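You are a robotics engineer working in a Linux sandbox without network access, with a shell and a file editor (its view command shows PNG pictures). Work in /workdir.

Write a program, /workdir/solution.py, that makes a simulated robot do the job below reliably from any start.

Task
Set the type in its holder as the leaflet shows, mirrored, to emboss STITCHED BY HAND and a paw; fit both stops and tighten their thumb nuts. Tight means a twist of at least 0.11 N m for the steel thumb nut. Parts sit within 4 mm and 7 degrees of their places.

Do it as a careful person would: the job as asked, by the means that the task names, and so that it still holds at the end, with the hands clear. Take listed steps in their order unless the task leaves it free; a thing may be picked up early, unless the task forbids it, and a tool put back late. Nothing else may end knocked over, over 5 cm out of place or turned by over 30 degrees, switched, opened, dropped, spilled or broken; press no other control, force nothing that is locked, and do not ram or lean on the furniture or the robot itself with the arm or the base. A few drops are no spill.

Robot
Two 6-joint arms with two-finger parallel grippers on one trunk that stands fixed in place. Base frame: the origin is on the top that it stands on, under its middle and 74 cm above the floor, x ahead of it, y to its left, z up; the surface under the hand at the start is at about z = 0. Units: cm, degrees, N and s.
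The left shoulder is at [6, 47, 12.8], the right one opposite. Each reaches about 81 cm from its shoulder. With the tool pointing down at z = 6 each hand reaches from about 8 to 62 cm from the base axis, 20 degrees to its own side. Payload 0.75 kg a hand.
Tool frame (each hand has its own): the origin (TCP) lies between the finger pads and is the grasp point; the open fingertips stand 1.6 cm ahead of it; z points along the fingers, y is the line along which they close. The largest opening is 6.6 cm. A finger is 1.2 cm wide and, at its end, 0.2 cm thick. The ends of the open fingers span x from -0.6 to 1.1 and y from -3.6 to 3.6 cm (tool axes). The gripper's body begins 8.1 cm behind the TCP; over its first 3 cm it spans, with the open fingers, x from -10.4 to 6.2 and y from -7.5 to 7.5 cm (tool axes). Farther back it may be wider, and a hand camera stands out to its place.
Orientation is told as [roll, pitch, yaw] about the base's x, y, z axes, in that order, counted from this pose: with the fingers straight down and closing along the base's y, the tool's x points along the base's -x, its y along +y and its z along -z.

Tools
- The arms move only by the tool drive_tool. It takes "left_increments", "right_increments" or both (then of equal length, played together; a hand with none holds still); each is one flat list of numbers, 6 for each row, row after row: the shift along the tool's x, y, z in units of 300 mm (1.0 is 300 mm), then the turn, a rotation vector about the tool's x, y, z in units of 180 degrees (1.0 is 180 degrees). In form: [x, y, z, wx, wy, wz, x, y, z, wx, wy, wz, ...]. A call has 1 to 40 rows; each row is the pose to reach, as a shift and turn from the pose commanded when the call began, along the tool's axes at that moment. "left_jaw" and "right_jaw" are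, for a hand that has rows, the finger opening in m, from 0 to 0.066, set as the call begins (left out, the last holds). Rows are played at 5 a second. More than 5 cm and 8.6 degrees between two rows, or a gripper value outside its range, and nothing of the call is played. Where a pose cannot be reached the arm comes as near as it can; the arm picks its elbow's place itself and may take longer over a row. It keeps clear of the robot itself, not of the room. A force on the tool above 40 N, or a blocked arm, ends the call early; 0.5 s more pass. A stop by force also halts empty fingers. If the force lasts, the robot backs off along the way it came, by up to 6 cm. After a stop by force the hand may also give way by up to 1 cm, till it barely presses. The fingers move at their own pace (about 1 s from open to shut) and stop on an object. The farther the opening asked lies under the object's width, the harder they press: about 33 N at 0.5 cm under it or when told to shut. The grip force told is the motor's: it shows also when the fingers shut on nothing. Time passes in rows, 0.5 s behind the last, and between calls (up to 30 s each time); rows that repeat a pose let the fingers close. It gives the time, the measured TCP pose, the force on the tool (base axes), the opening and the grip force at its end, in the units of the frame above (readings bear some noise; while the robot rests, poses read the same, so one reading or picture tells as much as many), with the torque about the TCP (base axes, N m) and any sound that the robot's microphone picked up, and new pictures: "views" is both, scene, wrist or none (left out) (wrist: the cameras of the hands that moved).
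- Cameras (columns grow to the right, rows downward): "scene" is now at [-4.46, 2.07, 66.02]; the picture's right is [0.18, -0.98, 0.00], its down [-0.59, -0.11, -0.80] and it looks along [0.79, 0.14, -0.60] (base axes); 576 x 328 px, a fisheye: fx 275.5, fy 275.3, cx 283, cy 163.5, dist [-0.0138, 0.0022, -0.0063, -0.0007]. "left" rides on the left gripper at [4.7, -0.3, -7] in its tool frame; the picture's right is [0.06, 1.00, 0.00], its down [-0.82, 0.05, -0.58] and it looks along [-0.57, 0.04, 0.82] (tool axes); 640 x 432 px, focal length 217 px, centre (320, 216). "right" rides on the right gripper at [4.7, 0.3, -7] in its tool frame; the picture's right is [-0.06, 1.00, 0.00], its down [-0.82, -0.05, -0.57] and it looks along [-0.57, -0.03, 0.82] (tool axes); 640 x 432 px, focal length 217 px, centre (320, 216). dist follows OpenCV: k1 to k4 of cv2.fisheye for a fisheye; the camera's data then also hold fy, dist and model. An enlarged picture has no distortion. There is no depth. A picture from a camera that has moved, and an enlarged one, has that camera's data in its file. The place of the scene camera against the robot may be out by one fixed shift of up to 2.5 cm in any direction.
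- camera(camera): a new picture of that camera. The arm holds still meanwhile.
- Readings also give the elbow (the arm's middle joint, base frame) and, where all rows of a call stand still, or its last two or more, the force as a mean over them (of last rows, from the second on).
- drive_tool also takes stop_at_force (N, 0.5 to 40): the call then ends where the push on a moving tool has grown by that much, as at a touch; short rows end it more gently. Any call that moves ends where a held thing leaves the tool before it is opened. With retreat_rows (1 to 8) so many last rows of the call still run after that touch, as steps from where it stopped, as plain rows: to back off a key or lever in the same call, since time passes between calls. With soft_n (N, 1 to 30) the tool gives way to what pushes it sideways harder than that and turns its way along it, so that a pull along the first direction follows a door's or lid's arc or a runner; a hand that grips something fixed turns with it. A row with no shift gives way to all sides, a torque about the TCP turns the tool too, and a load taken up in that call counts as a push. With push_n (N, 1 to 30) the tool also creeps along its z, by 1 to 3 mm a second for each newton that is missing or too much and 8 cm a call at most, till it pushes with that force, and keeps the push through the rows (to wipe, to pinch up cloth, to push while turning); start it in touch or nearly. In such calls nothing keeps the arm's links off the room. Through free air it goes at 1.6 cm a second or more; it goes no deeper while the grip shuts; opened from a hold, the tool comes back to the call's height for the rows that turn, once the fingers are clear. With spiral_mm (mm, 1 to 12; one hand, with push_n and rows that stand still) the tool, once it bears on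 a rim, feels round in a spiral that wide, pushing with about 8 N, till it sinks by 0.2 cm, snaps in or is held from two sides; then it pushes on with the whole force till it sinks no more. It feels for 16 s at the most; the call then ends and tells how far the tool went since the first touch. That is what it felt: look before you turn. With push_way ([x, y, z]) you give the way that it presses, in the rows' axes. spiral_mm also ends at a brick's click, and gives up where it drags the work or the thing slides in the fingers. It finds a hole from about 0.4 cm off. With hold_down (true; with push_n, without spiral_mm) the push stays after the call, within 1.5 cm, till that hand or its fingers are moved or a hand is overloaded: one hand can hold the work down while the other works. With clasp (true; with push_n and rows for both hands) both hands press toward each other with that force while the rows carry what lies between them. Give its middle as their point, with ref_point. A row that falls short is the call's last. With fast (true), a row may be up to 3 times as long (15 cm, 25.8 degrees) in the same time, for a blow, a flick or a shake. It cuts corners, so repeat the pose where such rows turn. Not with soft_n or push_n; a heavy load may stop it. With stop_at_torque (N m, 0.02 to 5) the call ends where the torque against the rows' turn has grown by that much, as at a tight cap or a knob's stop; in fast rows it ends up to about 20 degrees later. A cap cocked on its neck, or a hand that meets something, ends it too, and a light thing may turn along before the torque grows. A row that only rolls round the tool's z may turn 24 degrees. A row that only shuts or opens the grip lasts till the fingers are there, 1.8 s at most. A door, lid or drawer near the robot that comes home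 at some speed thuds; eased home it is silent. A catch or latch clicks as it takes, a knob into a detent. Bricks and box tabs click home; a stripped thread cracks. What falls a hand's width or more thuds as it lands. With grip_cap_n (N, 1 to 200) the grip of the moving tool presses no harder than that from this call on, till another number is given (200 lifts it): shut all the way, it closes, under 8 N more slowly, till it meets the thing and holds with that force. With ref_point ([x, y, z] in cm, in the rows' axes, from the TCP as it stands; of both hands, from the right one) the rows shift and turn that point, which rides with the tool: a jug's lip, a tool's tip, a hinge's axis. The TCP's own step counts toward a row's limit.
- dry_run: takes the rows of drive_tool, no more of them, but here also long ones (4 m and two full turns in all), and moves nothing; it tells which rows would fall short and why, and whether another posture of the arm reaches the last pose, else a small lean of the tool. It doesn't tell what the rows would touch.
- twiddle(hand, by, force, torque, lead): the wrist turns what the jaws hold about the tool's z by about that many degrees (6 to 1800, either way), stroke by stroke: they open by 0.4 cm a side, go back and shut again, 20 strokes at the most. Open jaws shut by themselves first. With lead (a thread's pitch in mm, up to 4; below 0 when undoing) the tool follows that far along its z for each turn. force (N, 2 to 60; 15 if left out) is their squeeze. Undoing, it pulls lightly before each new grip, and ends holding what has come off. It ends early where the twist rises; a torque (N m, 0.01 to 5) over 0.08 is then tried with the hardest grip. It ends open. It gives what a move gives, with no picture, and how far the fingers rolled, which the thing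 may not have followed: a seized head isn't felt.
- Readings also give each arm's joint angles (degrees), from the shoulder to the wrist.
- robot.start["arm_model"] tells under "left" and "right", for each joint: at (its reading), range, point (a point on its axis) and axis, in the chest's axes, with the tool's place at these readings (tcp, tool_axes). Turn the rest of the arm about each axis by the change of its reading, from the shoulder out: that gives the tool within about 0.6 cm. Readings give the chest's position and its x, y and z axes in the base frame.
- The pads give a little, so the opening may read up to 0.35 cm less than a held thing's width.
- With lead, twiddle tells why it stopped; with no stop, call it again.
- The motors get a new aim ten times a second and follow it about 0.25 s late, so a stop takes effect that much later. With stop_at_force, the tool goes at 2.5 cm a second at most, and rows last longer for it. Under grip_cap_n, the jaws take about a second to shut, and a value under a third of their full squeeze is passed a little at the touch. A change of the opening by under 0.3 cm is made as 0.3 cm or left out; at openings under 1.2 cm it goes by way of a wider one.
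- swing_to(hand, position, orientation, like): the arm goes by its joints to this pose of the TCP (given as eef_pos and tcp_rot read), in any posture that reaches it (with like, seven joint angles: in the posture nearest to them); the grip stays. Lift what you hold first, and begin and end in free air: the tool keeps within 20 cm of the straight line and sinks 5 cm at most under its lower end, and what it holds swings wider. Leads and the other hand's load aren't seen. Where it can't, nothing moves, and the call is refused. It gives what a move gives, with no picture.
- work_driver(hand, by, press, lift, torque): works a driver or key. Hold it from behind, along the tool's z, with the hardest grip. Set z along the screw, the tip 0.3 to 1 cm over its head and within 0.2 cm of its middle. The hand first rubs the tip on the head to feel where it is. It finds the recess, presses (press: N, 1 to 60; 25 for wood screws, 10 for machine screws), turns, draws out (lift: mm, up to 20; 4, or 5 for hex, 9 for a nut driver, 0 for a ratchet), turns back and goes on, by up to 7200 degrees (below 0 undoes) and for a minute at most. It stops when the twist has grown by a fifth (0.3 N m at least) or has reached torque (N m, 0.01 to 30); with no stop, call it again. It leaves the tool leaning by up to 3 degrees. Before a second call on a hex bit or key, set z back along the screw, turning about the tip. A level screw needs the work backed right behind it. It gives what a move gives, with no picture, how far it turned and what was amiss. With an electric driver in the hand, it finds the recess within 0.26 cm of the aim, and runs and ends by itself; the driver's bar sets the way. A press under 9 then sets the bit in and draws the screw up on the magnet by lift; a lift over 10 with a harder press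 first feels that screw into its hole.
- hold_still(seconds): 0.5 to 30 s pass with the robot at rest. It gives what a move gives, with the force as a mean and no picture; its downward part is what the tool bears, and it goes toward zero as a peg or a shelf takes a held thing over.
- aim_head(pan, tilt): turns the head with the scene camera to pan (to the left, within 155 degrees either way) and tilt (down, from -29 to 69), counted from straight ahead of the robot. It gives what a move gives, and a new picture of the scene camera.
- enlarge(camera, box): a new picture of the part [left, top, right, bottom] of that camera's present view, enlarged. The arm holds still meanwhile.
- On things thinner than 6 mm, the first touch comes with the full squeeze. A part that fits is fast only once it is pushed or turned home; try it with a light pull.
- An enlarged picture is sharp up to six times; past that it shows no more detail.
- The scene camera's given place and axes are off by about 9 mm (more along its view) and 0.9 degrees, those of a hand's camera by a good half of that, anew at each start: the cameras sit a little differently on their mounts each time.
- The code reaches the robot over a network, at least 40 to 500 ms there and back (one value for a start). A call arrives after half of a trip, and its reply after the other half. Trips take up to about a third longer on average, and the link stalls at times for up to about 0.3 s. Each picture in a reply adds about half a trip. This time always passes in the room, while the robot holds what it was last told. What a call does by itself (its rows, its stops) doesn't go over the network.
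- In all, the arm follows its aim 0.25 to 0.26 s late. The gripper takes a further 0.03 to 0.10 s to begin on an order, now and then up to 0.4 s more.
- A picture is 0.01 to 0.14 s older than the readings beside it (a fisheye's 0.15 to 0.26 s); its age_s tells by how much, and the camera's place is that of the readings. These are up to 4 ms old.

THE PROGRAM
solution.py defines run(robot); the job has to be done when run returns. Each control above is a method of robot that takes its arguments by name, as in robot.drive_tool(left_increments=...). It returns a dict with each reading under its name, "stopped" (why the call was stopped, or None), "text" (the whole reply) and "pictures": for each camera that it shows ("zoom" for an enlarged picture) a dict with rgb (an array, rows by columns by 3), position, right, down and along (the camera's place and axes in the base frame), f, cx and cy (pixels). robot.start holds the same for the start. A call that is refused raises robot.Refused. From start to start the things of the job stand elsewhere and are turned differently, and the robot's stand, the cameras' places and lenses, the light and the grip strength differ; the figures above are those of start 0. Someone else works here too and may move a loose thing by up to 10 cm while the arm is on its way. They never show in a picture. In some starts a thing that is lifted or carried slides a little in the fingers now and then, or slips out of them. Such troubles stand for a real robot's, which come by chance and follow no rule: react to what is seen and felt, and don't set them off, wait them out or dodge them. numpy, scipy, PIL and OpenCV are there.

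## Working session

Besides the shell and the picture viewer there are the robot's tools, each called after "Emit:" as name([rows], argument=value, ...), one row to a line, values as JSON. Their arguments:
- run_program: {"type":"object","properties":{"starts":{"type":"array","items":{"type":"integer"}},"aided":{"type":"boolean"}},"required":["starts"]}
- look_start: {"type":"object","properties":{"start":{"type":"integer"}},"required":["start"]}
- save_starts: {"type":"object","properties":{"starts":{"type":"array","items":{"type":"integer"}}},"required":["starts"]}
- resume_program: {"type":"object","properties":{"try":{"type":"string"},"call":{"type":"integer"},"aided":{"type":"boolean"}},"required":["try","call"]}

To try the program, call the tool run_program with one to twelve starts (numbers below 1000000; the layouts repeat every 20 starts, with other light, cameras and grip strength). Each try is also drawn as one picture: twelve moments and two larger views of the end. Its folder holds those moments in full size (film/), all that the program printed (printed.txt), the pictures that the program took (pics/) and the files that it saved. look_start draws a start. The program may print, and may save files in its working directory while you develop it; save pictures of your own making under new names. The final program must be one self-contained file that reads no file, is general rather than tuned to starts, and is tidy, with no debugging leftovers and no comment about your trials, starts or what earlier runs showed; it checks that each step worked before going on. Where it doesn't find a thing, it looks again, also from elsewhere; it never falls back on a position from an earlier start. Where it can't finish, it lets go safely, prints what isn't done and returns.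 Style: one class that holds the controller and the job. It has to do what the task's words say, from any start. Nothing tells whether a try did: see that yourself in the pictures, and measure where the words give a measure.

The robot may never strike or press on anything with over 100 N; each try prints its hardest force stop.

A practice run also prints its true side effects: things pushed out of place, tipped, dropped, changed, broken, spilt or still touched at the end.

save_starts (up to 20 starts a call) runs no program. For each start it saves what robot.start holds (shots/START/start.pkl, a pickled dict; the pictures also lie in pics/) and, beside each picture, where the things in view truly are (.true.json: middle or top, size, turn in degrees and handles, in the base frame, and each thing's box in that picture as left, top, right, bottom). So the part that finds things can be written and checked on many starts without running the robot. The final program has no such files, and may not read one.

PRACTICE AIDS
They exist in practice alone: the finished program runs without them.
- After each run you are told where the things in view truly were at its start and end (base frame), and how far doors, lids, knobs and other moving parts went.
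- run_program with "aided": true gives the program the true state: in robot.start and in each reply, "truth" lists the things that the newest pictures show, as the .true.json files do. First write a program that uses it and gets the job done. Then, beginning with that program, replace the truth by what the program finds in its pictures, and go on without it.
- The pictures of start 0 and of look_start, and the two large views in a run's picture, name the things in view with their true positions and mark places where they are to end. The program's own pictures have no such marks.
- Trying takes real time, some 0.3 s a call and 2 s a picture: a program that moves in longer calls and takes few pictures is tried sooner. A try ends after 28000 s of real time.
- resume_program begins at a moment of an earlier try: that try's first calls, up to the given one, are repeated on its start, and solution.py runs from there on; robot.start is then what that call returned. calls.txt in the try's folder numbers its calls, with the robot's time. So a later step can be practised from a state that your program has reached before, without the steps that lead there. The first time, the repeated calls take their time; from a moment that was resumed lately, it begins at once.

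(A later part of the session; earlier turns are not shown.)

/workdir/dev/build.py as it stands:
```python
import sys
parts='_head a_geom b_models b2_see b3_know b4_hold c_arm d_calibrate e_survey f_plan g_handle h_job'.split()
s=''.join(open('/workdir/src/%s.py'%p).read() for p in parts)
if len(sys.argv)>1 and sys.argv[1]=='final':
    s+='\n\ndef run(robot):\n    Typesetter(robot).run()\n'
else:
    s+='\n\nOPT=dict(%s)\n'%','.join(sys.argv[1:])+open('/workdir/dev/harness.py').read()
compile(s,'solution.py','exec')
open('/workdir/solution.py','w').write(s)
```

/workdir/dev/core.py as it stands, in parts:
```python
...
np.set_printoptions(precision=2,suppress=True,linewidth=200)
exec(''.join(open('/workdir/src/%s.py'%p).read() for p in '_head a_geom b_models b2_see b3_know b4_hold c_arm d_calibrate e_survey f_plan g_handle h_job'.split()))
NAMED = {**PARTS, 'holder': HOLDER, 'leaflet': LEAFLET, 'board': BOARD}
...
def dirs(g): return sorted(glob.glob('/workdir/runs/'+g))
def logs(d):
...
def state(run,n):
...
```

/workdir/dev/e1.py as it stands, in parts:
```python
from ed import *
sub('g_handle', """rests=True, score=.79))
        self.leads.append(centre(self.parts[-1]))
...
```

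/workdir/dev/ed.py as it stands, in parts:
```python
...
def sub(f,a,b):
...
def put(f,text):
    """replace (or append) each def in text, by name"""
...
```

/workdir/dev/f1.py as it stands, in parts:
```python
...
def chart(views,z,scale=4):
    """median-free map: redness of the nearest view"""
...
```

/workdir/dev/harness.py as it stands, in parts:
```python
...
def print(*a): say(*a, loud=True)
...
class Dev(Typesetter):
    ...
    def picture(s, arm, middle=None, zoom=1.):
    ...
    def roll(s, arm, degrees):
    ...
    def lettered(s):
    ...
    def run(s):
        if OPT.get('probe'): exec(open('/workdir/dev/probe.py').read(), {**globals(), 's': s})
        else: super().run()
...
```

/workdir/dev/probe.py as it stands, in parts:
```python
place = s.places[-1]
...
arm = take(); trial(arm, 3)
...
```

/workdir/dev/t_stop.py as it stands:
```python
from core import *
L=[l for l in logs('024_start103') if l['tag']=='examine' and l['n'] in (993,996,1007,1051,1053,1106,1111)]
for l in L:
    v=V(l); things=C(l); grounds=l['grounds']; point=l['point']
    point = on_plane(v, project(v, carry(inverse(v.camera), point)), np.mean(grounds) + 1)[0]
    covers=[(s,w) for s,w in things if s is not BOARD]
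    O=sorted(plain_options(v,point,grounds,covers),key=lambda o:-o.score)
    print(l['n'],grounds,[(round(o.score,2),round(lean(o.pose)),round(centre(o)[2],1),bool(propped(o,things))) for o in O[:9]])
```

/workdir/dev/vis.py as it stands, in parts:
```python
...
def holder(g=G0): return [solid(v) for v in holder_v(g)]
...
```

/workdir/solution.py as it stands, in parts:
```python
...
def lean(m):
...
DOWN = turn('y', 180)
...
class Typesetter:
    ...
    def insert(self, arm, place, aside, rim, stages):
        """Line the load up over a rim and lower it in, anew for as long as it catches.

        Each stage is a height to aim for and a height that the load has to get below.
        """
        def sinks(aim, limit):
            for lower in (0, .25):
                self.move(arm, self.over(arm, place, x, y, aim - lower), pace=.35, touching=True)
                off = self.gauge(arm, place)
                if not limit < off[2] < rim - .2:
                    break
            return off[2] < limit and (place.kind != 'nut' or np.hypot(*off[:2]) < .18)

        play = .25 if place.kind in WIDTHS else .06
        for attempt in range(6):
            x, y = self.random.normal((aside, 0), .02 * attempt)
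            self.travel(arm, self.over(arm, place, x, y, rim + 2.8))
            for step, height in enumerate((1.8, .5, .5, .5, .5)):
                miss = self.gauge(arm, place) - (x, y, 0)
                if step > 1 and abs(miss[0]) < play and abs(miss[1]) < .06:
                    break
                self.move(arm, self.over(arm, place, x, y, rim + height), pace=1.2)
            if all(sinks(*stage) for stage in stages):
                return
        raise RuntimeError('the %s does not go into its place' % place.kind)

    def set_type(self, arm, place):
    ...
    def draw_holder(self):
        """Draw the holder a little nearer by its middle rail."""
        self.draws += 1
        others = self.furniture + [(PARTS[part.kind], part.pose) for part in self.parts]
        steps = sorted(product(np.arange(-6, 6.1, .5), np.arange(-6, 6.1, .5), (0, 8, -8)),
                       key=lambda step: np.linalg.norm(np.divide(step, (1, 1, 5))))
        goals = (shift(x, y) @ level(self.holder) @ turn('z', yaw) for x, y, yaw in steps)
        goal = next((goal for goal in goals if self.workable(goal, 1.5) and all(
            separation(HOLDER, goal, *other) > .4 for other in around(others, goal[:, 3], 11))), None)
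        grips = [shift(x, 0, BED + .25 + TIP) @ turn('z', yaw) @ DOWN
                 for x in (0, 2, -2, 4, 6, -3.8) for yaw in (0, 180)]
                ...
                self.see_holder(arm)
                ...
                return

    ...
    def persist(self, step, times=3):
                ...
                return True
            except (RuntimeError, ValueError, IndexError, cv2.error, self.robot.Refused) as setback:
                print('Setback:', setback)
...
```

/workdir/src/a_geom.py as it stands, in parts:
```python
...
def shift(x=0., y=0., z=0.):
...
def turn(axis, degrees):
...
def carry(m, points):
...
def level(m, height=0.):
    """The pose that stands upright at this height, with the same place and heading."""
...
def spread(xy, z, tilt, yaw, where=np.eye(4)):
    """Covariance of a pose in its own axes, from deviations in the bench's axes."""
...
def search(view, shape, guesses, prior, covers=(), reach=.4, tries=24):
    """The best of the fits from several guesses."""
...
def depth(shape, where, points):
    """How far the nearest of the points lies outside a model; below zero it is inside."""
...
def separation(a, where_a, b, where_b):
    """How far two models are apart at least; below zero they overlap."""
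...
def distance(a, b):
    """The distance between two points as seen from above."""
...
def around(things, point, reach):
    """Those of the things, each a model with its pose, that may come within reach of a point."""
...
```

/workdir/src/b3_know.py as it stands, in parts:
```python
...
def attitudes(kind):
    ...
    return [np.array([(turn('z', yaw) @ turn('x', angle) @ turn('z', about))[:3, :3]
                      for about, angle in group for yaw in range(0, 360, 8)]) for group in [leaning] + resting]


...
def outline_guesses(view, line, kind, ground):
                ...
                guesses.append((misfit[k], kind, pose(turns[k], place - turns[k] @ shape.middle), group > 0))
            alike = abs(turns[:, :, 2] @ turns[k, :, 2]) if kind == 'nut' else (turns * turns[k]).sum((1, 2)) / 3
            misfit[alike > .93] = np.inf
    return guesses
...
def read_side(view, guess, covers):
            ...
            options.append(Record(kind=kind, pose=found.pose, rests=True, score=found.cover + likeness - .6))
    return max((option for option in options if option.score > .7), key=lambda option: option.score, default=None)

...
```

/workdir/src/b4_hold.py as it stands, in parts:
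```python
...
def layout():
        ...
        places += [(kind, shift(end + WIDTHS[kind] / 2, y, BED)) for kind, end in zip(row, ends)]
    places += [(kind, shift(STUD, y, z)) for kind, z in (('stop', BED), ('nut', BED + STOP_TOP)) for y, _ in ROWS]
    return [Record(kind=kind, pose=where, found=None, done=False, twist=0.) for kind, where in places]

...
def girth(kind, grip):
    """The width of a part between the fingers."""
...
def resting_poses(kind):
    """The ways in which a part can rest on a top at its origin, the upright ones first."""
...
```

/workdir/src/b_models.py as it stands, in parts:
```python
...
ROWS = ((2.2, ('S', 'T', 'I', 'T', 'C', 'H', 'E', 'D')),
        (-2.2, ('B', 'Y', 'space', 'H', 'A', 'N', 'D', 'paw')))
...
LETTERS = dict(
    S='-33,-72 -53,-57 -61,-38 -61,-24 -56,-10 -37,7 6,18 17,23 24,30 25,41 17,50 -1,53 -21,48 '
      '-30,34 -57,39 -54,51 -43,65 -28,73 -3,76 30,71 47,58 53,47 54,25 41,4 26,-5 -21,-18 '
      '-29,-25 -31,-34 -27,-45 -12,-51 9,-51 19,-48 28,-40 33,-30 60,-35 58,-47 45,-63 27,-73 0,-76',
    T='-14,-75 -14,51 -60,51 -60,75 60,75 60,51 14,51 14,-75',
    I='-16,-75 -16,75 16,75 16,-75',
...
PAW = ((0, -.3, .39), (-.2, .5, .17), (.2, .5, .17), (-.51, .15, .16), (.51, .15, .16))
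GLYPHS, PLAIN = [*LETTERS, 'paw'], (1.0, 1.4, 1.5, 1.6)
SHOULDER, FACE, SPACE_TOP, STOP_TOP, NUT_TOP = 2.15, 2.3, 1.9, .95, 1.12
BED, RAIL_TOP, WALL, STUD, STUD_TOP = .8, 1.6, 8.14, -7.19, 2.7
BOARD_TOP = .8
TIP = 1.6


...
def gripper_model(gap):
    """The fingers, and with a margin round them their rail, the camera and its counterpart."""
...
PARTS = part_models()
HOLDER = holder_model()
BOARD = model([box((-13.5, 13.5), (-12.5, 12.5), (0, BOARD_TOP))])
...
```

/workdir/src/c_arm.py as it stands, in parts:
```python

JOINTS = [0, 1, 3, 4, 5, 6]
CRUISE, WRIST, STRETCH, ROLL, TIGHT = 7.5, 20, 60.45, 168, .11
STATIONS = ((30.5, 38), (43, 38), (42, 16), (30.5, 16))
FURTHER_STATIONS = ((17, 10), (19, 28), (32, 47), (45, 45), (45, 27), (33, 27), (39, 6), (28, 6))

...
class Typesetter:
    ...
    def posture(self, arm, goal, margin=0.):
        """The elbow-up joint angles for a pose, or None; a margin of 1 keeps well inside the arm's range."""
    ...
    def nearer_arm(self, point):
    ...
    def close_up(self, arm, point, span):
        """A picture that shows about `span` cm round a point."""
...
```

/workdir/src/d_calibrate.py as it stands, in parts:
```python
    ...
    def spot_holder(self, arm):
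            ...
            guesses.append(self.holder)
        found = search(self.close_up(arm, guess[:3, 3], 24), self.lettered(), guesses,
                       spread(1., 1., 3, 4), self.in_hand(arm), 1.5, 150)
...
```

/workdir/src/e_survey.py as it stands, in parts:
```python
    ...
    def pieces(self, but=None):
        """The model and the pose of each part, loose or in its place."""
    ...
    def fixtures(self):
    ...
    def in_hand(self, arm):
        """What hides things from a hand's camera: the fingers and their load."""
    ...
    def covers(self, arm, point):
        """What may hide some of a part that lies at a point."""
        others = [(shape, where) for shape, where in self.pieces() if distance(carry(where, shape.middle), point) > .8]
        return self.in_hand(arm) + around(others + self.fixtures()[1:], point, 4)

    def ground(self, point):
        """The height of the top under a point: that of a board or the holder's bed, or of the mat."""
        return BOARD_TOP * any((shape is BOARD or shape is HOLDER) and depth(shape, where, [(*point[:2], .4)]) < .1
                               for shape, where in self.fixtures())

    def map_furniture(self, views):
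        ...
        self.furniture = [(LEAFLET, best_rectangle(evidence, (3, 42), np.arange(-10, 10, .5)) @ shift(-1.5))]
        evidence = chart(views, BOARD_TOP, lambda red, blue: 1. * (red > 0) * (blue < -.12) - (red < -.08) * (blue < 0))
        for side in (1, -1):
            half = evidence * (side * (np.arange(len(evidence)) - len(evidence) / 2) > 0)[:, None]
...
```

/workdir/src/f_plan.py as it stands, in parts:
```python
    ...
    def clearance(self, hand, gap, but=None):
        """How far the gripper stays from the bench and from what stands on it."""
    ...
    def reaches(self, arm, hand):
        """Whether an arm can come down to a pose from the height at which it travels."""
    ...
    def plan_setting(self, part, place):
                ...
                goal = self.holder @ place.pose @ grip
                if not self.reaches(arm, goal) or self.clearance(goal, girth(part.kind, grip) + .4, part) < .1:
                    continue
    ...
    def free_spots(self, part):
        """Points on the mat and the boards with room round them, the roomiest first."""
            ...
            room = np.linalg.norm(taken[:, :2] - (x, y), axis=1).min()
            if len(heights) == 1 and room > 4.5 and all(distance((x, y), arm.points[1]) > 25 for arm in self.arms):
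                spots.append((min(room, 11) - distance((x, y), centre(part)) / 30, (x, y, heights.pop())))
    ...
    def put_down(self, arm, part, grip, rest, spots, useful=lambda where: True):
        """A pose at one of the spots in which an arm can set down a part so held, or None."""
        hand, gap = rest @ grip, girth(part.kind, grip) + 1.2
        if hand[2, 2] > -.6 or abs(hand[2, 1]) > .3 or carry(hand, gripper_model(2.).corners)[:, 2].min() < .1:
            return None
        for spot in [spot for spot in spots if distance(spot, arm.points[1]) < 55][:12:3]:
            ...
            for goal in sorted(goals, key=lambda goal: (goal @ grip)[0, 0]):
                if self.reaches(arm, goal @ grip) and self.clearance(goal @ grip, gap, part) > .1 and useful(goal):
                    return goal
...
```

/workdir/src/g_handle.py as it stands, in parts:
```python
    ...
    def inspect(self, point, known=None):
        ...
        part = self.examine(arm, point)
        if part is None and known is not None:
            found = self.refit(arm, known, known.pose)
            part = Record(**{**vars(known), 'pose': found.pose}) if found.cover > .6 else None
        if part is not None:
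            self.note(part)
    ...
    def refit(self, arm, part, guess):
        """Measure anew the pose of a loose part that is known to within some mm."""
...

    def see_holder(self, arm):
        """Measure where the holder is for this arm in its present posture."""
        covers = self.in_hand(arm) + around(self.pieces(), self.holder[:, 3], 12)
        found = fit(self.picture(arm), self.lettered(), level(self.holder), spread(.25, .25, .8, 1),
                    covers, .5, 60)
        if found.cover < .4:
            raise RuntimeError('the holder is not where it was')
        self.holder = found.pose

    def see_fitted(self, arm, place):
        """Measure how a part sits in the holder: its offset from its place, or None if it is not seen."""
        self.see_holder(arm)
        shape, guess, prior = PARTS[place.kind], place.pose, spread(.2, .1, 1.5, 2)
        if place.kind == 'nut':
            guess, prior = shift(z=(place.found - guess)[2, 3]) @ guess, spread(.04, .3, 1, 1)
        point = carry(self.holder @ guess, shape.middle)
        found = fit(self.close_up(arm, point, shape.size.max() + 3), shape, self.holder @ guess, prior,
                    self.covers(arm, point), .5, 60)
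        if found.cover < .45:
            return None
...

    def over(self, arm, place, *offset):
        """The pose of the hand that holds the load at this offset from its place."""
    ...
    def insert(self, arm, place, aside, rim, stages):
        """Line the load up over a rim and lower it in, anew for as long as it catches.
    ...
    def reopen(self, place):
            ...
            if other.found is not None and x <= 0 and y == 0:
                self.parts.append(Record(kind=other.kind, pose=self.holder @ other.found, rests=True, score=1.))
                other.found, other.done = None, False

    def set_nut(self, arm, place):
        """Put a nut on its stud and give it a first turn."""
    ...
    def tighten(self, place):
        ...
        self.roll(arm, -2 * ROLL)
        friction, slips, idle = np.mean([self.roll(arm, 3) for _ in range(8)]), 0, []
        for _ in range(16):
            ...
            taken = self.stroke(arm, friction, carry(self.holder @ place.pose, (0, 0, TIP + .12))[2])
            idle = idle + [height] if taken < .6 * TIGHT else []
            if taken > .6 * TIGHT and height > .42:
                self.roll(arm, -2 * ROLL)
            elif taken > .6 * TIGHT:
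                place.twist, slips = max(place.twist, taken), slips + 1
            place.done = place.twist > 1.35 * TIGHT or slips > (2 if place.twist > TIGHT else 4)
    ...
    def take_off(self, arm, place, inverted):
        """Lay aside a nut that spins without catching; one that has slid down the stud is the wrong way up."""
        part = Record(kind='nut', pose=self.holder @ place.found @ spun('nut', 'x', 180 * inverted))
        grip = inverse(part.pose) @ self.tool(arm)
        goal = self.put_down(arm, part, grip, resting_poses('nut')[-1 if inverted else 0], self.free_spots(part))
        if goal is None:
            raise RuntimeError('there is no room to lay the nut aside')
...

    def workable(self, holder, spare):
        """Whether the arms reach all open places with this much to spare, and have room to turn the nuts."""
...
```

View /workdir/tmp/a.png

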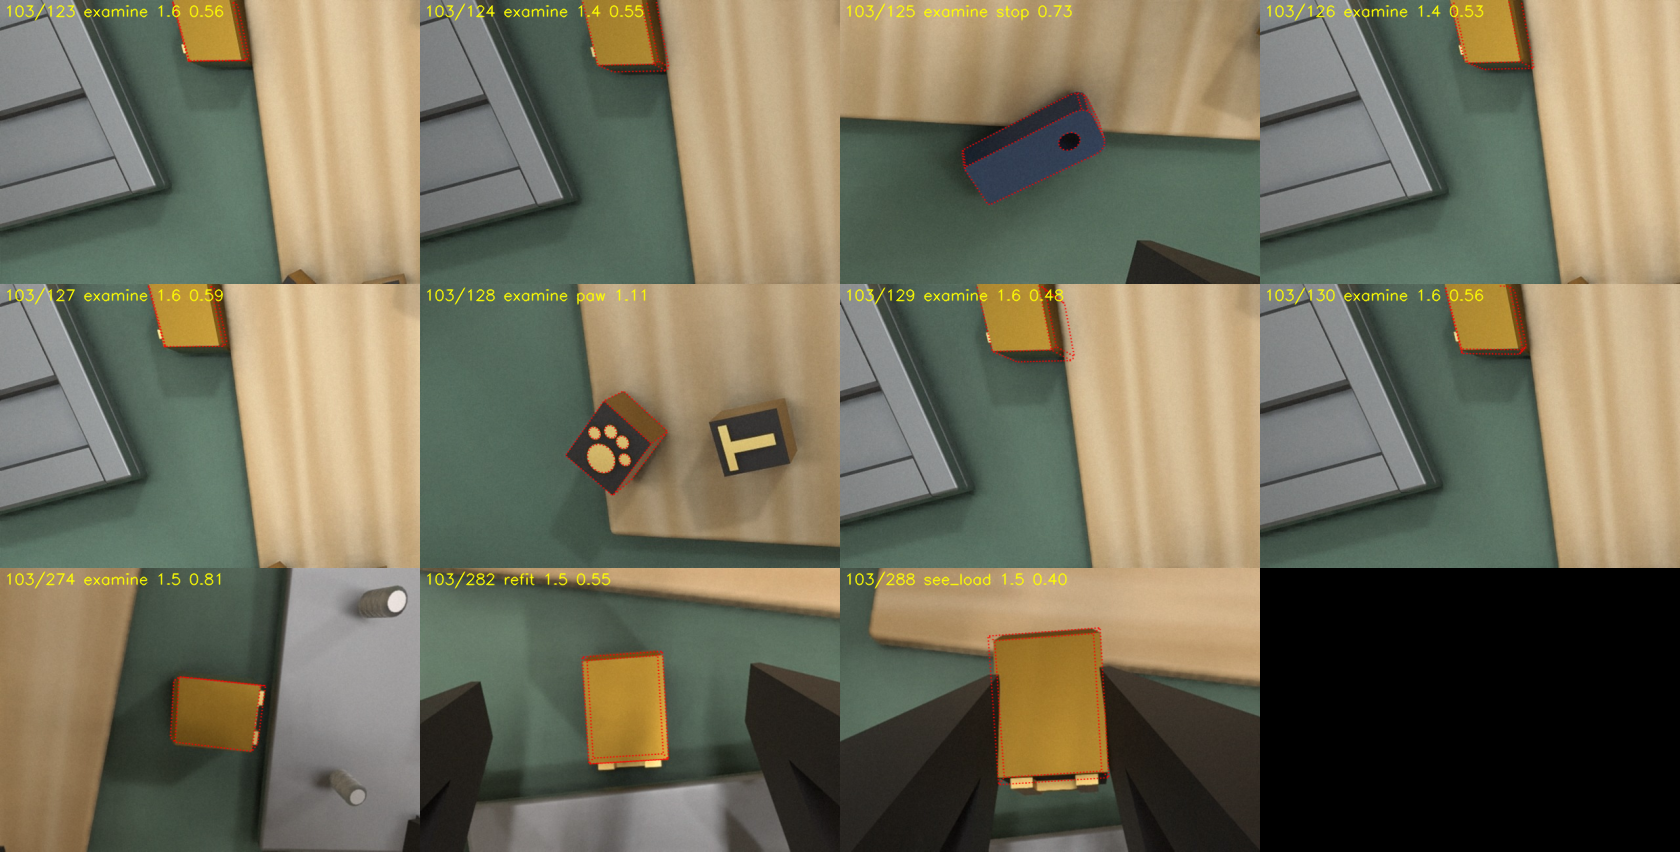

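```bash
cd /workdir; cat > /tmp/e2.py <<'E'
import sys; sys.path.insert(0,'/workdir/dev')
from ed import *
sub('d_calibrate','self.close_up(arm, guess[:3, 3], 24)','self.close_up(arm, guess[:3, 3], 29)')
put('g_handle','''
    def see_holder(self, arm):
        """Measure where the holder is for this arm in its present posture."""
        view, shape = self.picture(arm), self.lettered()
        covers = self.in_hand(arm) + around(self.pieces(), self.holder[:, 3], 12)
        for slides in ((0,), (0, -1.2, 1.2)):
            found = search(view, shape, [level(self.holder) @ shift(x) for x in slides],
                           spread(.25, .25, .8, 1), covers, .5, 60)
            if found.cover > .48:
                break
        if found.cover < .42:
            raise RuntimeError('the holder is not where it was')
        self.holder = found.pose
''')
sub('g_handle','''shape.size.max() + 3), shape, self.holder @ guess, prior,
                    self.covers(arm, point), .5, 60)
        if found.cover < .45:''','''shape.size.max() + 5), shape, self.holder @ guess, prior,
                    self.covers(arm, point), .5, 60)
        if found.cover < .43:''')
sub('g_handle','''        if part is None and known is not None:
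            found = self.refit(arm, known, known.pose)
            part = Record(**{**vars(known), 'pose': found.pose}) if found.cover > .6 else None
''','''        if known is not None and (part is None or part.score < min(known.score, .8)):
            found = self.refit(arm, known, known.pose)
            if found.cover > (.45 if part is None else part.score):
                part = Record(**{**vars(known), 'pose': found.pose})
''')
sub('g_handle','for _ in range(8)]), 0, []','for _ in range(16)]), 0, []')
sub('g_handle','''            idle = idle + [height] if taken < .6 * TIGHT else []
            if taken > .6 * TIGHT and height > .42:
                self.roll(arm, -2 * ROLL)
            elif taken > .6 * TIGHT:
''','''            resists = taken > .85 * TIGHT
            idle = [] if resists else idle + [height]
            if resists and height > .42:
                self.roll(arm, -2 * ROLL)
            elif resists:
''')
E
python /tmp/e2.py; sed -n '/== advance stop/,/== advance nut/p' runs/024_start109/trace.txt | grep -v "fitted [A-Zp]\|fitted space" | cut -c1-150 | head -110
```

```text
 926   985 == advance stop
 929   991   examine [ 33.17 -39.21   1.45] stop 0.97 lean 3 rests 1 [ 33.37 -39.2    1.34]
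 930   991  inspect stop -> stop 0.97 lean 3 [ 33.37 -39.2    1.34]
 930   991  plan right tilt 4 room 0.36 open 3.1 goal [13.43 -6.    0.  ] lean 0 cpu 0.4
 943  1012 == advance stop
 945  1013   examine [14.66 -6.03  0.76] stop 1.05 lean 2 rests 1 [14.73 -6.07  0.82]
 946  1013  inspect stop -> stop 1.05 lean 2 [14.73 -6.07  0.52]
 946  1013  plan left tilt 2 room 0.32 open 3.1 goal None cpu 0.3
 957  1031   gauge stop [-0.34 -0.16  4.97]
 960  1032   gauge stop [-0.19  0.04  3.58]
 963  1034   gauge stop [-0.06 -0.06  2.07]
 966  1035   gauge stop [-0.08 -0.06  2.26]
 969  1036   gauge stop [-0.12 -0.07  2.46]
 973  1039   gauge stop [-0.   -0.06  1.08]
 976  1040   gauge stop [ 0.   -0.08  0.14]
 980  1043  fitted stop [-0.08 -0.12  0.07 -0.1   0.58  0.  ] c0.89
 980  1043 == advance stop
 982  1048   examine [41.02 37.34  1.14] stop 0.89 lean 32 rests 0 [41.18 37.21  1.18]
 983  1048  inspect stop -> stop 0.89 lean 32 [41.18 37.21  0.92]
 983  1048  plan left tilt 0 room 0.36 open 5.6 goal [17.71  5.5   0.  ] lean 0 cpu 0.5
 988  1058   settle 1 [-0.18 -0.08 -0.12] [ 0.06 -0.01 -0.02]
 989  1060 Setback: the fingers did not close on the stop
 995  1067   spot [35.56  0.35] -140 [-0.25 -0.19 -0.08 -0.22  0.07  0.22]
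 998  1072   examine [41.31 40.08  1.4 ] stop 1.03 lean 1 rests 1 [41.58 40.64  0.76]
 998  1072  look_round [41.34 37.4   1.62] leads 3
1042  1105  fitted stop [ 0.08 -0.11  0.22 -0.12 -0.57 -0.31] c0.91
1042  1105 review wrong []
1042  1105 == advance stop
1044  1110   examine [41.58 40.64  0.76] stop 1.05 lean 0 rests 1 [41.74 40.63  0.7 ]
1045  1110  inspect stop -> stop 1.05 lean 0 [41.74 40.63  0.48]
1045  1110  plan left tilt 0 room 0.35 open 3.1 goal None cpu 0.3
1055  1125   gauge stop [-0.14 -0.08  4.43]
1058  1126   gauge stop [-0.03  0.15  3.67]
1061  1128   gauge stop [-0.03 -0.1   2.06]
1064  1129   gauge stop [ 0.1  -0.03  2.36]
1067  1130   gauge stop [-0.11 -0.17  2.25]
1069  1133   touch: miss [-0.1  -0.17  0.6 ] F [-1.5, 0.5, 7.4]
1070  1133   load [-0.05 -0.    0.13  0.02  4.29  0.1 ] c0.81 gap 1.84
1071  1133   gauge stop [0.13 0.12 2.11]
1074  1134   gauge stop [-0.04  0.19  4.73]
1077  1136   gauge stop [0.05 0.12 3.71]
1080  1137   gauge stop [-0.15  0.12  2.26]
1083  1138   gauge stop [-0.05  0.11  2.31]
1086  1139   gauge stop [-0.03  0.11  2.39]
1089  1142   load [-0.09  0.    0.24  0.05  7.8   0.12] c0.75 gap 1.84
1090  1142   gauge stop [ 0.12 -0.02  1.9 ]
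1093  1144   gauge stop [-0.09 -0.1   5.17]
1096  1145   gauge stop [-0.01 -0.17  3.61]
1099  1146   gauge stop [-0.03 -0.09  2.32]
1102  1148   gauge stop [0.05 0.06 2.44]
1104  1150   load [-0.17 -0.    0.58 -0.31 18.83  0.17] c0.65 gap 1.84
1105  1150   gauge stop [0.06 0.02 2.01]
1108  1152   gauge stop [-0.05  0.02  4.7 ]
1111  1153   gauge stop [-0.01 -0.05  3.66]
1114  1155   gauge stop [-0.06 -0.05  2.34]
1117  1156   gauge stop [0.05 0.19 2.4 ]
1120  1157   gauge stop [-0.15  0.08  2.54]
1122  1159   touch: miss [-0.01  0.02  0.85] F [-0.1, 2.7, 11.5]
1124  1159   gauge stop [0.05 0.01 2.16]
1127  1161   gauge stop [-0.18 -0.11  4.56]
1129  1163   load [ 0.01  0.   -0.    0.06 -0.1   0.03] c0.59 gap 1.84
1130  1163   gauge stop [-0.01 -0.15  3.71]
1133  1164   gauge stop [ 0.03 -0.21  2.43]
1136  1165   gauge stop [ 0.03 -0.27  2.13]
1139  1166   gauge stop [0.01 0.03 2.84]
1141  1169   touch: miss [-0.1   0.02  0.73] F [-2.3, 4.0, 11.1]
1142  1169   load [-0.03 -0.    0.07  0.46  2.56  0.22] c0.69 gap 1.84
1143  1169   gauge stop [-0.   -0.24  2.09]
1146  1171   gauge stop [-0.08 -0.19  4.7 ]
1148  1172   load [ 0.   0.  -0.   0.1  0.   0. ] c0.60 gap 1.84
1149  1172   gauge stop [-0.02 -0.16  3.65]
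1152  1174   gauge stop [-0.05 -0.18  2.29]
1155  1175   gauge stop [ 0.03 -0.06  2.33]
1156  1176   touch: miss [ 0.05 -0.11  0.78] F [5.8, -1.3, 11.6]
1158  1176   gauge stop [-0.03 -0.01  2.1 ]
1158  1176 Setback: the stop does not go into its place
1167  1191   spot [35.66  0.27] -140 [-0.16 -0.02  0.    0.86  0.3   0.15]
1170  1195   examine [41.6  40.52  1.4 ] stop 1.07 lean 1 rests 1 [41.88 40.94  0.78]
1170  1195  look_round [41.53 40.43  0.64] leads 3
1214  1228  fitted stop [-0.   -0.07  0.16 -0.23 -0.37 -0.18] c0.92
1214  1228 review wrong []
1214  1228 == advance stop
1216  1233   examine [41.88 40.94  0.78] stop 1.10 lean 2 rests 1 [41.93 40.89  0.72]
1217  1233  inspect stop -> stop 1.10 lean 2 [41.93 40.89  0.52]
1217  1233  plan left tilt 3 room 0.32 open 3.1 goal None cpu 0.3
1224  1246   load [-0.04 -0.    0.19  0.25  0.69  0.02] c0.86 gap 1.84
1227  1249   gauge stop [ 0.1  -0.09  4.63]
1230  1250   gauge stop [-0.05  0.27  3.76]
1233  1251   gauge stop [-0.12 -0.01  2.38]
1236  1252   gauge stop [-0.09  0.    2.27]
1239  1254   gauge stop [0.07 0.03 2.5 ]
1243  1256   gauge stop [-0.05 -0.06  1.3 ]
1246  1258   gauge stop [0.02 0.07 0.08]
1250  1260  fitted stop [-0.04  0.02  0.19 -0.07  0.33  0.05] c0.86
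1250  1260 == advance nut
```

```bash
cd /workdir; diff -r src_bak8 src | grep '^[<>]' | cut -c1-150 | head -120
```

```text
< def plain_options(view, point, grounds, covers):
<     """The parts that show no letter and may lie at a point, by the colour there, with their scores."""
> def tippings(view, part, ground):
>     """Poses in which a part leans each way from this one, on the ground and along the same line of sight."""
>     middle, ray = shift(*centre(part)), centre(part) - view.camera[:3, 3]
>     for yaw in range(0, 360, 30):
>         where = middle @ turn('z', yaw) @ turn('x', 18) @ turn('z', -yaw) @ inverse(middle) @ part.pose
>         foot = carry(where, PARTS[part.kind].corners)[:, 2].min()
>         yield shift(*ray * (ground - foot) / ray[2]) @ where
> 
> 
> def plain_outline(view, point, covers):
>     """By the colour at a point: the kinds that may lie there, their outline and how far to trust it."""
<     brass = blue < np.where(red < .03, -.35, -.49)
<         kinds, mask, weight = ['stop'], metal(view), 1
>         kinds, mask, trust = ['stop'], metal(view), 1
<         kinds, mask, weight = ['space', *PLAIN], brass, 2.5
>         kinds, mask, trust = ['space', *PLAIN], np.uint8(blue < np.where(red < .03, -.35, -.49)), 2.5
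<         kinds, mask, weight = ['nut'], metal(view), .5
>         kinds, mask, trust = ['nut'], metal(view), .5
<         return
<     mask = mask.astype(np.uint8)
>         return [], None, 0
<     line = blob(mask, pixel, size)
<     if line is None:
<         return
<     guesses = [guess for kind, ground in product(kinds, grounds)
<                for guess in outline_guesses(view, line, kind, ground) if guess[3] or ground == min(grounds)]
<     for _, kind, guess, rests in sorted(guesses, key=lambda guess: guess[0] - .05 * guess[3])[:40]:
>     return kinds, blob(mask, pixel, size), trust
> 
> 
> def plain_options(view, point, grounds, covers):
>     """The parts that show no letter and may lie at a point, with their scores."""
>     def rate(kind, guess, rests):
<         score = found.cover + weight * (overlap(view, line, corners) - .9) - .6 * max(afloat - .25, 0)
<         yield Record(kind=kind, pose=found.pose, rests=rests, score=score + .12 * rests + .25 * (kind == 'nut'))
>         score = found.cover + trust * (overlap(view, line, corners) - .9) - .6 * max(afloat - .25, 0)
>         score += .12 * rests + .25 * (kind == 'nut')
>         return Record(kind=kind, pose=found.pose, rests=rests, score=score)
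> 
>     kinds, line, trust = plain_outline(view, point, covers)
>     if line is None:
>         return []
>     guesses = [guess for kind, ground in product(kinds, grounds)
>                for guess in outline_guesses(view, line, kind, ground) if guess[3] or ground == min(grounds)]
>     guesses.sort(key=lambda guess: guess[0] - .05 * guess[3])
>     options = [rate(*guess[1:]) for guess in guesses[:40]]
>     best = max(options, key=lambda option: option.score)
>     if best.score < .9:
>         options += [rate(best.kind, guess, False) for guess in tippings(view, best, min(grounds))]
>     return options
<         found = search(self.close_up(arm, guess[:3, 3], 24), self.lettered(), guesses,
>         found = search(self.close_up(arm, guess[:3, 3], 29), self.lettered(), guesses,
<         if part is None and known is not None:
>         if known is not None and (part is None or part.score < min(known.score, .8)):
<             part = Record(**{**vars(known), 'pose': found.pose}) if found.cover > .6 else None
>             if found.cover > (.45 if part is None else part.score):
>                 part = Record(**{**vars(known), 'pose': found.pose})
>         view, shape = self.picture(arm), self.lettered()
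<         found = fit(self.picture(arm), self.lettered(), level(self.holder), spread(.25, .25, .8, 1),
<                     covers, .5, 60)
<         if found.cover < .4:
>         for slides in ((0,), (0, -1.2, 1.2)):
>             found = search(view, shape, [level(self.holder) @ shift(x) for x in slides],
>                            spread(.25, .25, .8, 1), covers, .5, 60)
>             if found.cover > .48:
>                 break
>         if found.cover < .42:
<         found = fit(self.close_up(arm, point, shape.size.max() + 3), shape, self.holder @ guess, prior,
>         found = fit(self.close_up(arm, point, shape.size.max() + 5), shape, self.holder @ guess, prior,
<         if found.cover < .45:
>         if found.cover < .43:
<         friction, slips, idle = np.mean([self.roll(arm, 3) for _ in range(8)]), 0, []
>         friction, slips, idle = np.mean([self.roll(arm, 3) for _ in range(16)]), 0, []
<             idle = idle + [height] if taken < .6 * TIGHT else []
<             if taken > .6 * TIGHT and height > .42:
>             resists = taken > .85 * TIGHT
>             idle = [] if resists else idle + [height]
>             if resists and height > .42:
<             elif taken > .6 * TIGHT:
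>             elif resists:
```

```bash
cd /workdir; cat > dev/t_ins.py <<'E'
import glob,re,collections
import numpy as np
# per insertion attempt: number of hover corrections, last miss, whether it sank
S=collections.defaultdict(list)
for f in sorted(glob.glob('/workdir/runs/02[1-9]_*/trace.txt')):
    G=[(m.group(1),*map(float,m.group(2).split())) for m in re.finditer(r'gauge (\S+) \[(.*)\]',open(f).read())]
    for kind,rim in (('stop',1.9),('nut',.95)):
        seq=[g[1:] for g in G if g[0]==kind]; att=[]
        for g in seq:
            if g[2]>rim+2.3: att.append([])
            if att: att[-1].append(g)
        for a in att:
            if len(a)<4: continue
            ok=a[-1][2]<(.45 if kind=='stop' else .81)
            n=len(a)-(2 if ok and kind=='stop' else 1)
            S[kind].append((max(abs(a[n-1][0]),abs(a[n-1][1])),ok,n))
for k,v in S.items():
    v=np.array(v,float)
    for lo,hi in ((0,.06),(.06,.1),(.1,.14),(.14,1)):
        m=(v[:,0]>=lo)&(v[:,0]<hi); print(k,lo,hi,m.sum(),'ok %.2f'%v[m,1].mean())
E
python dev/t_ins.py
```

```text
stop 0 0.06 40 ok 0.80
stop 0.06 0.1 24 ok 0.79
stop 0.1 0.14 15 ok 0.67
stop 0.14 1 15 ok 0.67
nut 0 0.06 46 ok 0.96
nut 0.06 0.1 13 ok 0.92
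nut 0.1 0.14 2 ok 0.50
nut 0.14 1 12 ok 1.00
```

```bash
cd /workdir; cat > dev/t_walk.py <<'E'
from core import *
rows=[]
for d in dirs('02[1-9]*'):
    L=logs(d); T=[]
    for l in L:
        for t in (l.get('truth') or []):
            if isinstance(t,dict) and 'holder' in t.get('name',''): T.append((l['n'],l['by'],l['tag'],np.array(t['middle'][:2]),t.get('turn',t.get('turned',0))))
    if len(T)<50: continue
    k=next((i for i,t in enumerate(T) if t[1]=='gauge'),0); j=next((i for i,t in enumerate(T) if 'grip_nut' in t[1]),-1)
    s=int(d.split('start')[1]); rows.append((s%20,d[-12:],T[k][3]-T[0][3],T[j][3]-T[k][3],T[-1][3]-T[j][3],np.linalg.norm(T[-1][3]-T[0][3]).round(1)))
for r in sorted(rows,key=lambda r:r[0]):
    if r[-1]>1.8: print(*r)
E
python dev/t_walk.py
```

```text
Traceback (most recent call last):
  File "/workdir/dev/t_walk.py", line 7, in <module>
    if isinstance(t,dict) and 'holder' in t.get('name',''): T.append((l['n'],l['by'],l['tag'],np.array(t['middle'][:2]),t.get('turn',t.get('turned',0))))
                                                                                                       ~^^^^^^^^^^
KeyError: 'middle'
```

```bash
cd /workdir; python - <<'E'
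import sys; sys.path.insert(0,'dev')
from core import *
L=logs('024_start110'); print([l['truth'][0] for l in L if l.get('truth')][0])
E
```

```text
{'name': 'type holder', 'centre': [37.5, 3.4, 1.4], 'size': [18.8, 9.2, 2.7], 'yaw': 176.0, 'tilt': 0, 'foot_top_z': [0.0, 2.7]}
```

```bash
cd /workdir; sed -i "s/t\['middle'\]/t['centre']/; s/t.get('turn',t.get('turned',0))/t['yaw']/" dev/t_walk.py; python dev/t_walk.py
```

```text
9 /021_start69 [-1.   1.5] [0. 0.] [-0.4  0.5] 2.4
9 /022_start89 [-1.   1.5] [0. 0.] [-0.1  0.2] 2.0
9 024_start109 [-1.2  1.1] [0. 0.] [-0.4  0.5] 2.3
10 /021_start70 [-1.6  2.9] [0. 0.] [ 6.1 -9.7] 8.2
10 /022_start70 [-1.6  2.9] [0. 0.] [-0.5  0.9] 4.3
10 024_start110 [-2.  2.] [0. 0.] [-0.3  0.6] 3.5
15 /021_start75 [0. 0.] [0. 0.] [-0.7 -2.6] 2.7
17 024_start117 [-1.2 -1.1] [0. 0.] [-0.3 -0.6] 2.3
18 /021_start78 [-3.2  1.6] [ 0.  -0.2] [-0.1 -0.1] 3.5
18 /022_start98 [-3.   1.4] [-0.1 -0.1] [-0.3 -0.1] 3.6
18 024_start118 [-2.5  0.5] [-0.5 -0.1] [-0.2 -0.1] 3.2
```

```bash
cd /workdir; cat > dev/t_draw.py <<'E'
from core import *
for run in ('024_start110','022_start70','024_start118','022_start98','024_start109','024_start117'):
    d=dirs(run)[0]; n=min(int(f.split('_')[-1][:-4]) for f in glob.glob(d+'/state_*'))
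    s=state(run,n); L=pickle.load(open(d+'/log_00.pkl','rb'))
    s.holder=level([l['holder'] for l in L if l['tag']=='examine'][0])
    others = s.furniture + [(PARTS[part.kind], part.pose) for part in s.parts]
    out=[]
    for yaws,key in (((0,8,-8),lambda st: np.linalg.norm(np.divide(st,(1,1,5)))),((0,6,-6,12,-12),lambda st: np.linalg.norm(np.divide(st,(1,1,8))))):
      for spare in (1.5,1.2):
        steps=sorted(product(np.arange(-6,6.1,.5),np.arange(-6,6.1,.5),yaws),key=key)
        for x,y,yaw in steps:
            goal=shift(x,y)@s.holder@turn('z',yaw)
            if s.workable(goal,spare) and all(separation(HOLDER,goal,*o)>.4 for o in around(others,goal[:,3],11)): out.append('%.1f/%d'%(np.hypot(x,y),yaw)); break
    print(run,s.holder[:2,3],out)
E
python dev/t_draw.py
```

```text
024_start110 [37.75  3.04] ['3.2/8', '2.8/8', '2.8/12', '2.5/12']
022_start70 [37.61  2.99] ['3.2/8', '2.8/8', '2.8/12', '2.5/12']
024_start118 [37.49 -0.67] ['3.5/8', '3.0/8', '3.5/6', '3.0/6']
022_start98 [37.47 -0.65] ['3.5/8', '3.0/8', '3.5/6', '3.0/6']
024_start109 [36.66 -0.9 ] ['1.8/8', '1.4/8', '1.8/6', '1.6/6']
024_start117 [35.78 -3.68] ['1.8/0', '1.4/0', '1.6/-6', '1.1/-6']
```

```bash
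cd /workdir; cat > /tmp/e3.py <<'E'
import sys; sys.path.insert(0,'/workdir/dev')
from ed import *
sub('g_handle',"(0, 8, -8)),\n                       key=lambda step: np.linalg.norm(np.divide(step, (1, 1, 5))))","(0, 6, -6, 12, -12)),\n                       key=lambda step: np.linalg.norm(np.divide(step, (1, 1, 8))))")
sub('g_handle',"enumerate((1.8, .5, .5, .5, .5)):","enumerate([1.8] + [.5] * 6):")
sub('g_handle','''                return
        raise RuntimeError('the %s does not go into its place' % place.kind)''','''                return
            if lean(arm.load.grip @ DOWN) > 12:
                break
        raise RuntimeError('the %s does not go into its place' % place.kind)''')
sub('h_job',"(RuntimeError, ValueError, IndexError, cv2.error, self.robot.Refused)","(RuntimeError, ValueError, IndexError, ArithmeticError, cv2.error, self.robot.Refused)")
E
python /tmp/e3.py; awk 'length>110 {print FILENAME":"FNR": "length}' src/*.py; python dev/build.py final; python - <<'E'
import re,collections
s=open('/workdir/solution.py').read()
names=set(re.findall(r'def (\w+)',s))|set(re.findall(r'\b([A-Z_]{3,})\b',s))
print([n for n in names if len(re.findall(r'\b%s\b'%n,s))<2])
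for a in sorted(set(re.findall(r'\b(\w+)=',s))):
    if len(re.findall(r'\b%s\b'%a,s))<2: print('kw',a,end='; ')
E
python -m pyflakes solution.py 2>&1 | head
```

```text
src/b3_know.py:50: 111
src/b3_know.py:85: 113
src/b3_know.py:181: 114
src/b4_hold.py:11: 114
src/e_survey.py:29: 119
src/e_survey.py:34: 115
src/e_survey.py:42: 120
src/f_plan.py:36: 111
src/f_plan.py:56: 115
src/f_plan.py:63: 111
src/f_plan.py:68: 115
src/g_handle.py:268: 112
src/g_handle.py:309: 111
src/g_handle.py:312: 113
src/h_job.py:144: 117
['HAND', 'BORDER_REPLICATE', 'CHAIN_APPROX_NONE', 'RETR_EXTERNAL', 'STITCHED', 'WARP_INVERSE_MAP', 'MORPH_ELLIPSE', '__init__']
kw borderType; kw f_scale; kw flags; kw like; kw loss; kw max_nfev; kw orientation; kw qhull_options; kw rcond; kw reverse; kw seconds; 
python3.13: No module named pyflakes
```

```bash
cd /workdir; cat > /tmp/e4.py <<'E'
import sys; sys.path.insert(0,'/workdir/dev')
from ed import *
sub('b3_know','''                      for about, angle in group for yaw in range(0, 360, 8)]) for group in [leaning] + resting]''','''                      for about, angle in group for yaw in range(0, 360, 8)])
            for group in [leaning] + resting]''')
sub('b3_know','''            alike = abs(turns[:, :, 2] @ turns[k, :, 2]) if kind == 'nut' else (turns * turns[k]).sum((1, 2)) / 3
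            misfit[alike > .93] = np.inf''','''            agreement = (turns * turns[k]).sum(1)
            misfit[(abs(agreement[:, 2]) if kind == 'nut' else agreement.mean(1)) > .93] = np.inf''')
sub('b3_know','''    return max((option for option in options if option.score > .7), key=lambda option: option.score, default=None)''','''    options = [option for option in options if option.score > .7]
    return max(options, key=lambda option: option.score, default=None)''')
sub('b4_hold','''    places += [(kind, shift(STUD, y, z)) for kind, z in (('stop', BED), ('nut', BED + STOP_TOP)) for y, _ in ROWS]
''','''    for kind, z in (('stop', BED), ('nut', BED + STOP_TOP)):
        places += [(kind, shift(STUD, y, z)) for y, _ in ROWS]
''')
sub('e_survey','''        others = [(shape, where) for shape, where in self.pieces() if distance(carry(where, shape.middle), point) > .8]''','''        others = [(shape, where) for shape, where in self.pieces()
                  if distance(carry(where, shape.middle), point) > .8]''')
sub('e_survey','''        return BOARD_TOP * any((shape is BOARD or shape is HOLDER) and depth(shape, where, [(*point[:2], .4)]) < .1
                               for shape, where in self.fixtures())''','''        return BOARD_TOP * any(depth(shape, where, [(*point[:2], .4)]) < .1
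                               for shape, where in self.fixtures() if shape is BOARD or shape is HOLDER)''')
sub('e_survey','''        evidence = chart(views, BOARD_TOP, lambda red, blue: 1. * (red > 0) * (blue < -.12) - (red < -.08) * (blue < 0))''','''        evidence = chart(views, BOARD_TOP,
                         lambda red, blue: 1. * (red > 0) * (blue < -.12) - (red < -.08) * (blue < 0))''')
sub('f_plan','''                if not self.reaches(arm, goal) or self.clearance(goal, girth(part.kind, grip) + .4, part) < .1:''','''                gap = girth(part.kind, grip) + .4
                if not self.reaches(arm, goal) or self.clearance(goal, gap, part) < .1:''')
sub('f_plan','''            if len(heights) == 1 and room > 4.5 and all(distance((x, y), arm.points[1]) > 25 for arm in self.arms):''','''            out = distance((x, y), self.nearer_arm((x, y)).points[1])
            if len(heights) == 1 and room > 4.5 and out > 25:''')
sub('f_plan','''        if hand[2, 2] > -.6 or abs(hand[2, 1]) > .3 or carry(hand, gripper_model(2.).corners)[:, 2].min() < .1:
            return None''','''        lowest = carry(hand, gripper_model(2.).corners)[:, 2].min()
        if hand[2, 2] > -.6 or abs(hand[2, 1]) > .3 or lowest < .1:
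            return None''')
sub('f_plan','''                if self.reaches(arm, goal @ grip) and self.clearance(goal @ grip, gap, part) > .1 and useful(goal):''','''                hand = goal @ grip
                if self.reaches(arm, hand) and self.clearance(hand, gap, part) > .1 and useful(goal):''')
sub('g_handle','''                self.parts.append(Record(kind=other.kind, pose=self.holder @ other.found, rests=True, score=1.))
''','''                where = self.holder @ other.found
                self.parts.append(Record(kind=other.kind, pose=where, rests=True, score=1.))
''')
sub('g_handle','''"""Lay aside a nut that spins without catching; one that has slid down the stud is the wrong way up."""''','''"""Lay aside a nut that spins without catching; one that slid down the stud is upside down."""''')
sub('g_handle','''        goal = self.put_down(arm, part, grip, resting_poses('nut')[-1 if inverted else 0], self.free_spots(part))
''','''        rest = resting_poses('nut')[-1 if inverted else 0]
        goal = self.put_down(arm, part, grip, rest, self.free_spots(part))
''')
sub('h_job','''            except (RuntimeError, ValueError, IndexError, ArithmeticError, cv2.error, self.robot.Refused) as setback:''','''            except (RuntimeError, ValueError, IndexError, ArithmeticError, cv2.error,
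                    self.robot.Refused) as setback:''')
sub('g_handle','''    def over(self, arm, place, *offset):''','''    # ------------------------------------------------------------ setting type and stops

    def over(self, arm, place, *offset):''')
sub('g_handle','''    def set_nut(self, arm, place):''','''    # ------------------------------------------------------------ the nuts

    def set_nut(self, arm, place):''')
sub('g_handle','''    def workable(self, holder, spare):''','''    # ------------------------------------------------------------ keeping the holder within reach

    def workable(self, holder, spare):''')
# named constants of the robot
sub('c_arm','''JOINTS = [0, 1, 3, 4, 5, 6]
CRUISE, WRIST, STRETCH, ROLL, TIGHT = 7.5, 20, 60.45, 168, .11
STATIONS = ((30.5, 38), (43, 38), (42, 16), (30.5, 16))
''','''# ---------------------------------------------------------------- the robot at work

JOINTS = [0, 1, 3, 4, 5, 6]  # the readings of the six joints that move
CRUISE = 7.5                 # the height at which the hand travels
WRIST, STRETCH = 20, 60.45   # from the tool to the wrist, and from there to the shoulder at the most
ROLL = 168                   # how far the hand rolls each way
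TIGHT = .11                  # N m
# Points on an arm's own side of the bench from which its camera looks for parts.
STATIONS = ((30.5, 38), (43, 38), (42, 16), (30.5, 16))
''')
sub('b_models','''SHOULDER, FACE, SPACE_TOP, STOP_TOP, NUT_TOP = 2.15, 2.3, 1.9, .95, 1.12
BED, RAIL_TOP, WALL, STUD, STUD_TOP = .8, 1.6, 8.14, -7.19, 2.7
BOARD_TOP = .8
TIP = 1.6
''','''SHOULDER, FACE, SPACE_TOP, STOP_TOP, NUT_TOP = 2.15, 2.3, 1.9, .95, 1.12  # heights over a part's foot
BED, RAIL_TOP, STUD_TOP, BOARD_TOP = .8, 1.6, 2.7, .8                     # heights over the mat
WALL, STUD = 8.14, -7.19                                                  # along the holder
TIP = 1.6                                                                 # from the tool to the fingertips
''')
sub('b_models','''GLYPHS, PLAIN = [*LETTERS, 'paw'], (1.0, 1.4, 1.5, 1.6)
''','''GLYPHS = [*LETTERS, 'paw']
PLAIN = (1.0, 1.4, 1.5, 1.6)  # a piece of type whose letter is out of sight goes by its width
''')
E
python /tmp/e4.py; awk 'length>110 {print FILENAME":"FNR": "length}' src/*.py; python dev/build.py; python dev/t_stop.py | head -2 | cut -c1-150; head -c 300 src/c_arm.py
```

```text
993 [0.0, 0.8] [(np.float64(0.84), 19, np.float64(1.5), True), (np.float64(0.84), 19, np.float64(1.4), True), (np.float64(0.84), 19, np.float64(1.5), 
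996 [0.0] [(np.float64(0.83), 19, np.float64(1.5), True), (np.float64(0.83), 19, np.float64(1.4), True), (np.float64(0.64), 1, np.float64(0.7), True),


# ---------------------------------------------------------------- the robot at work

JOINTS = [0, 1, 3, 4, 5, 6]  # the readings of the six joints that move
CRUISE = 7.5                 # the height at which the hand travels
WRIST, STRETCH = 20, 60.45   # from the tool to the wrist, and from ther
```

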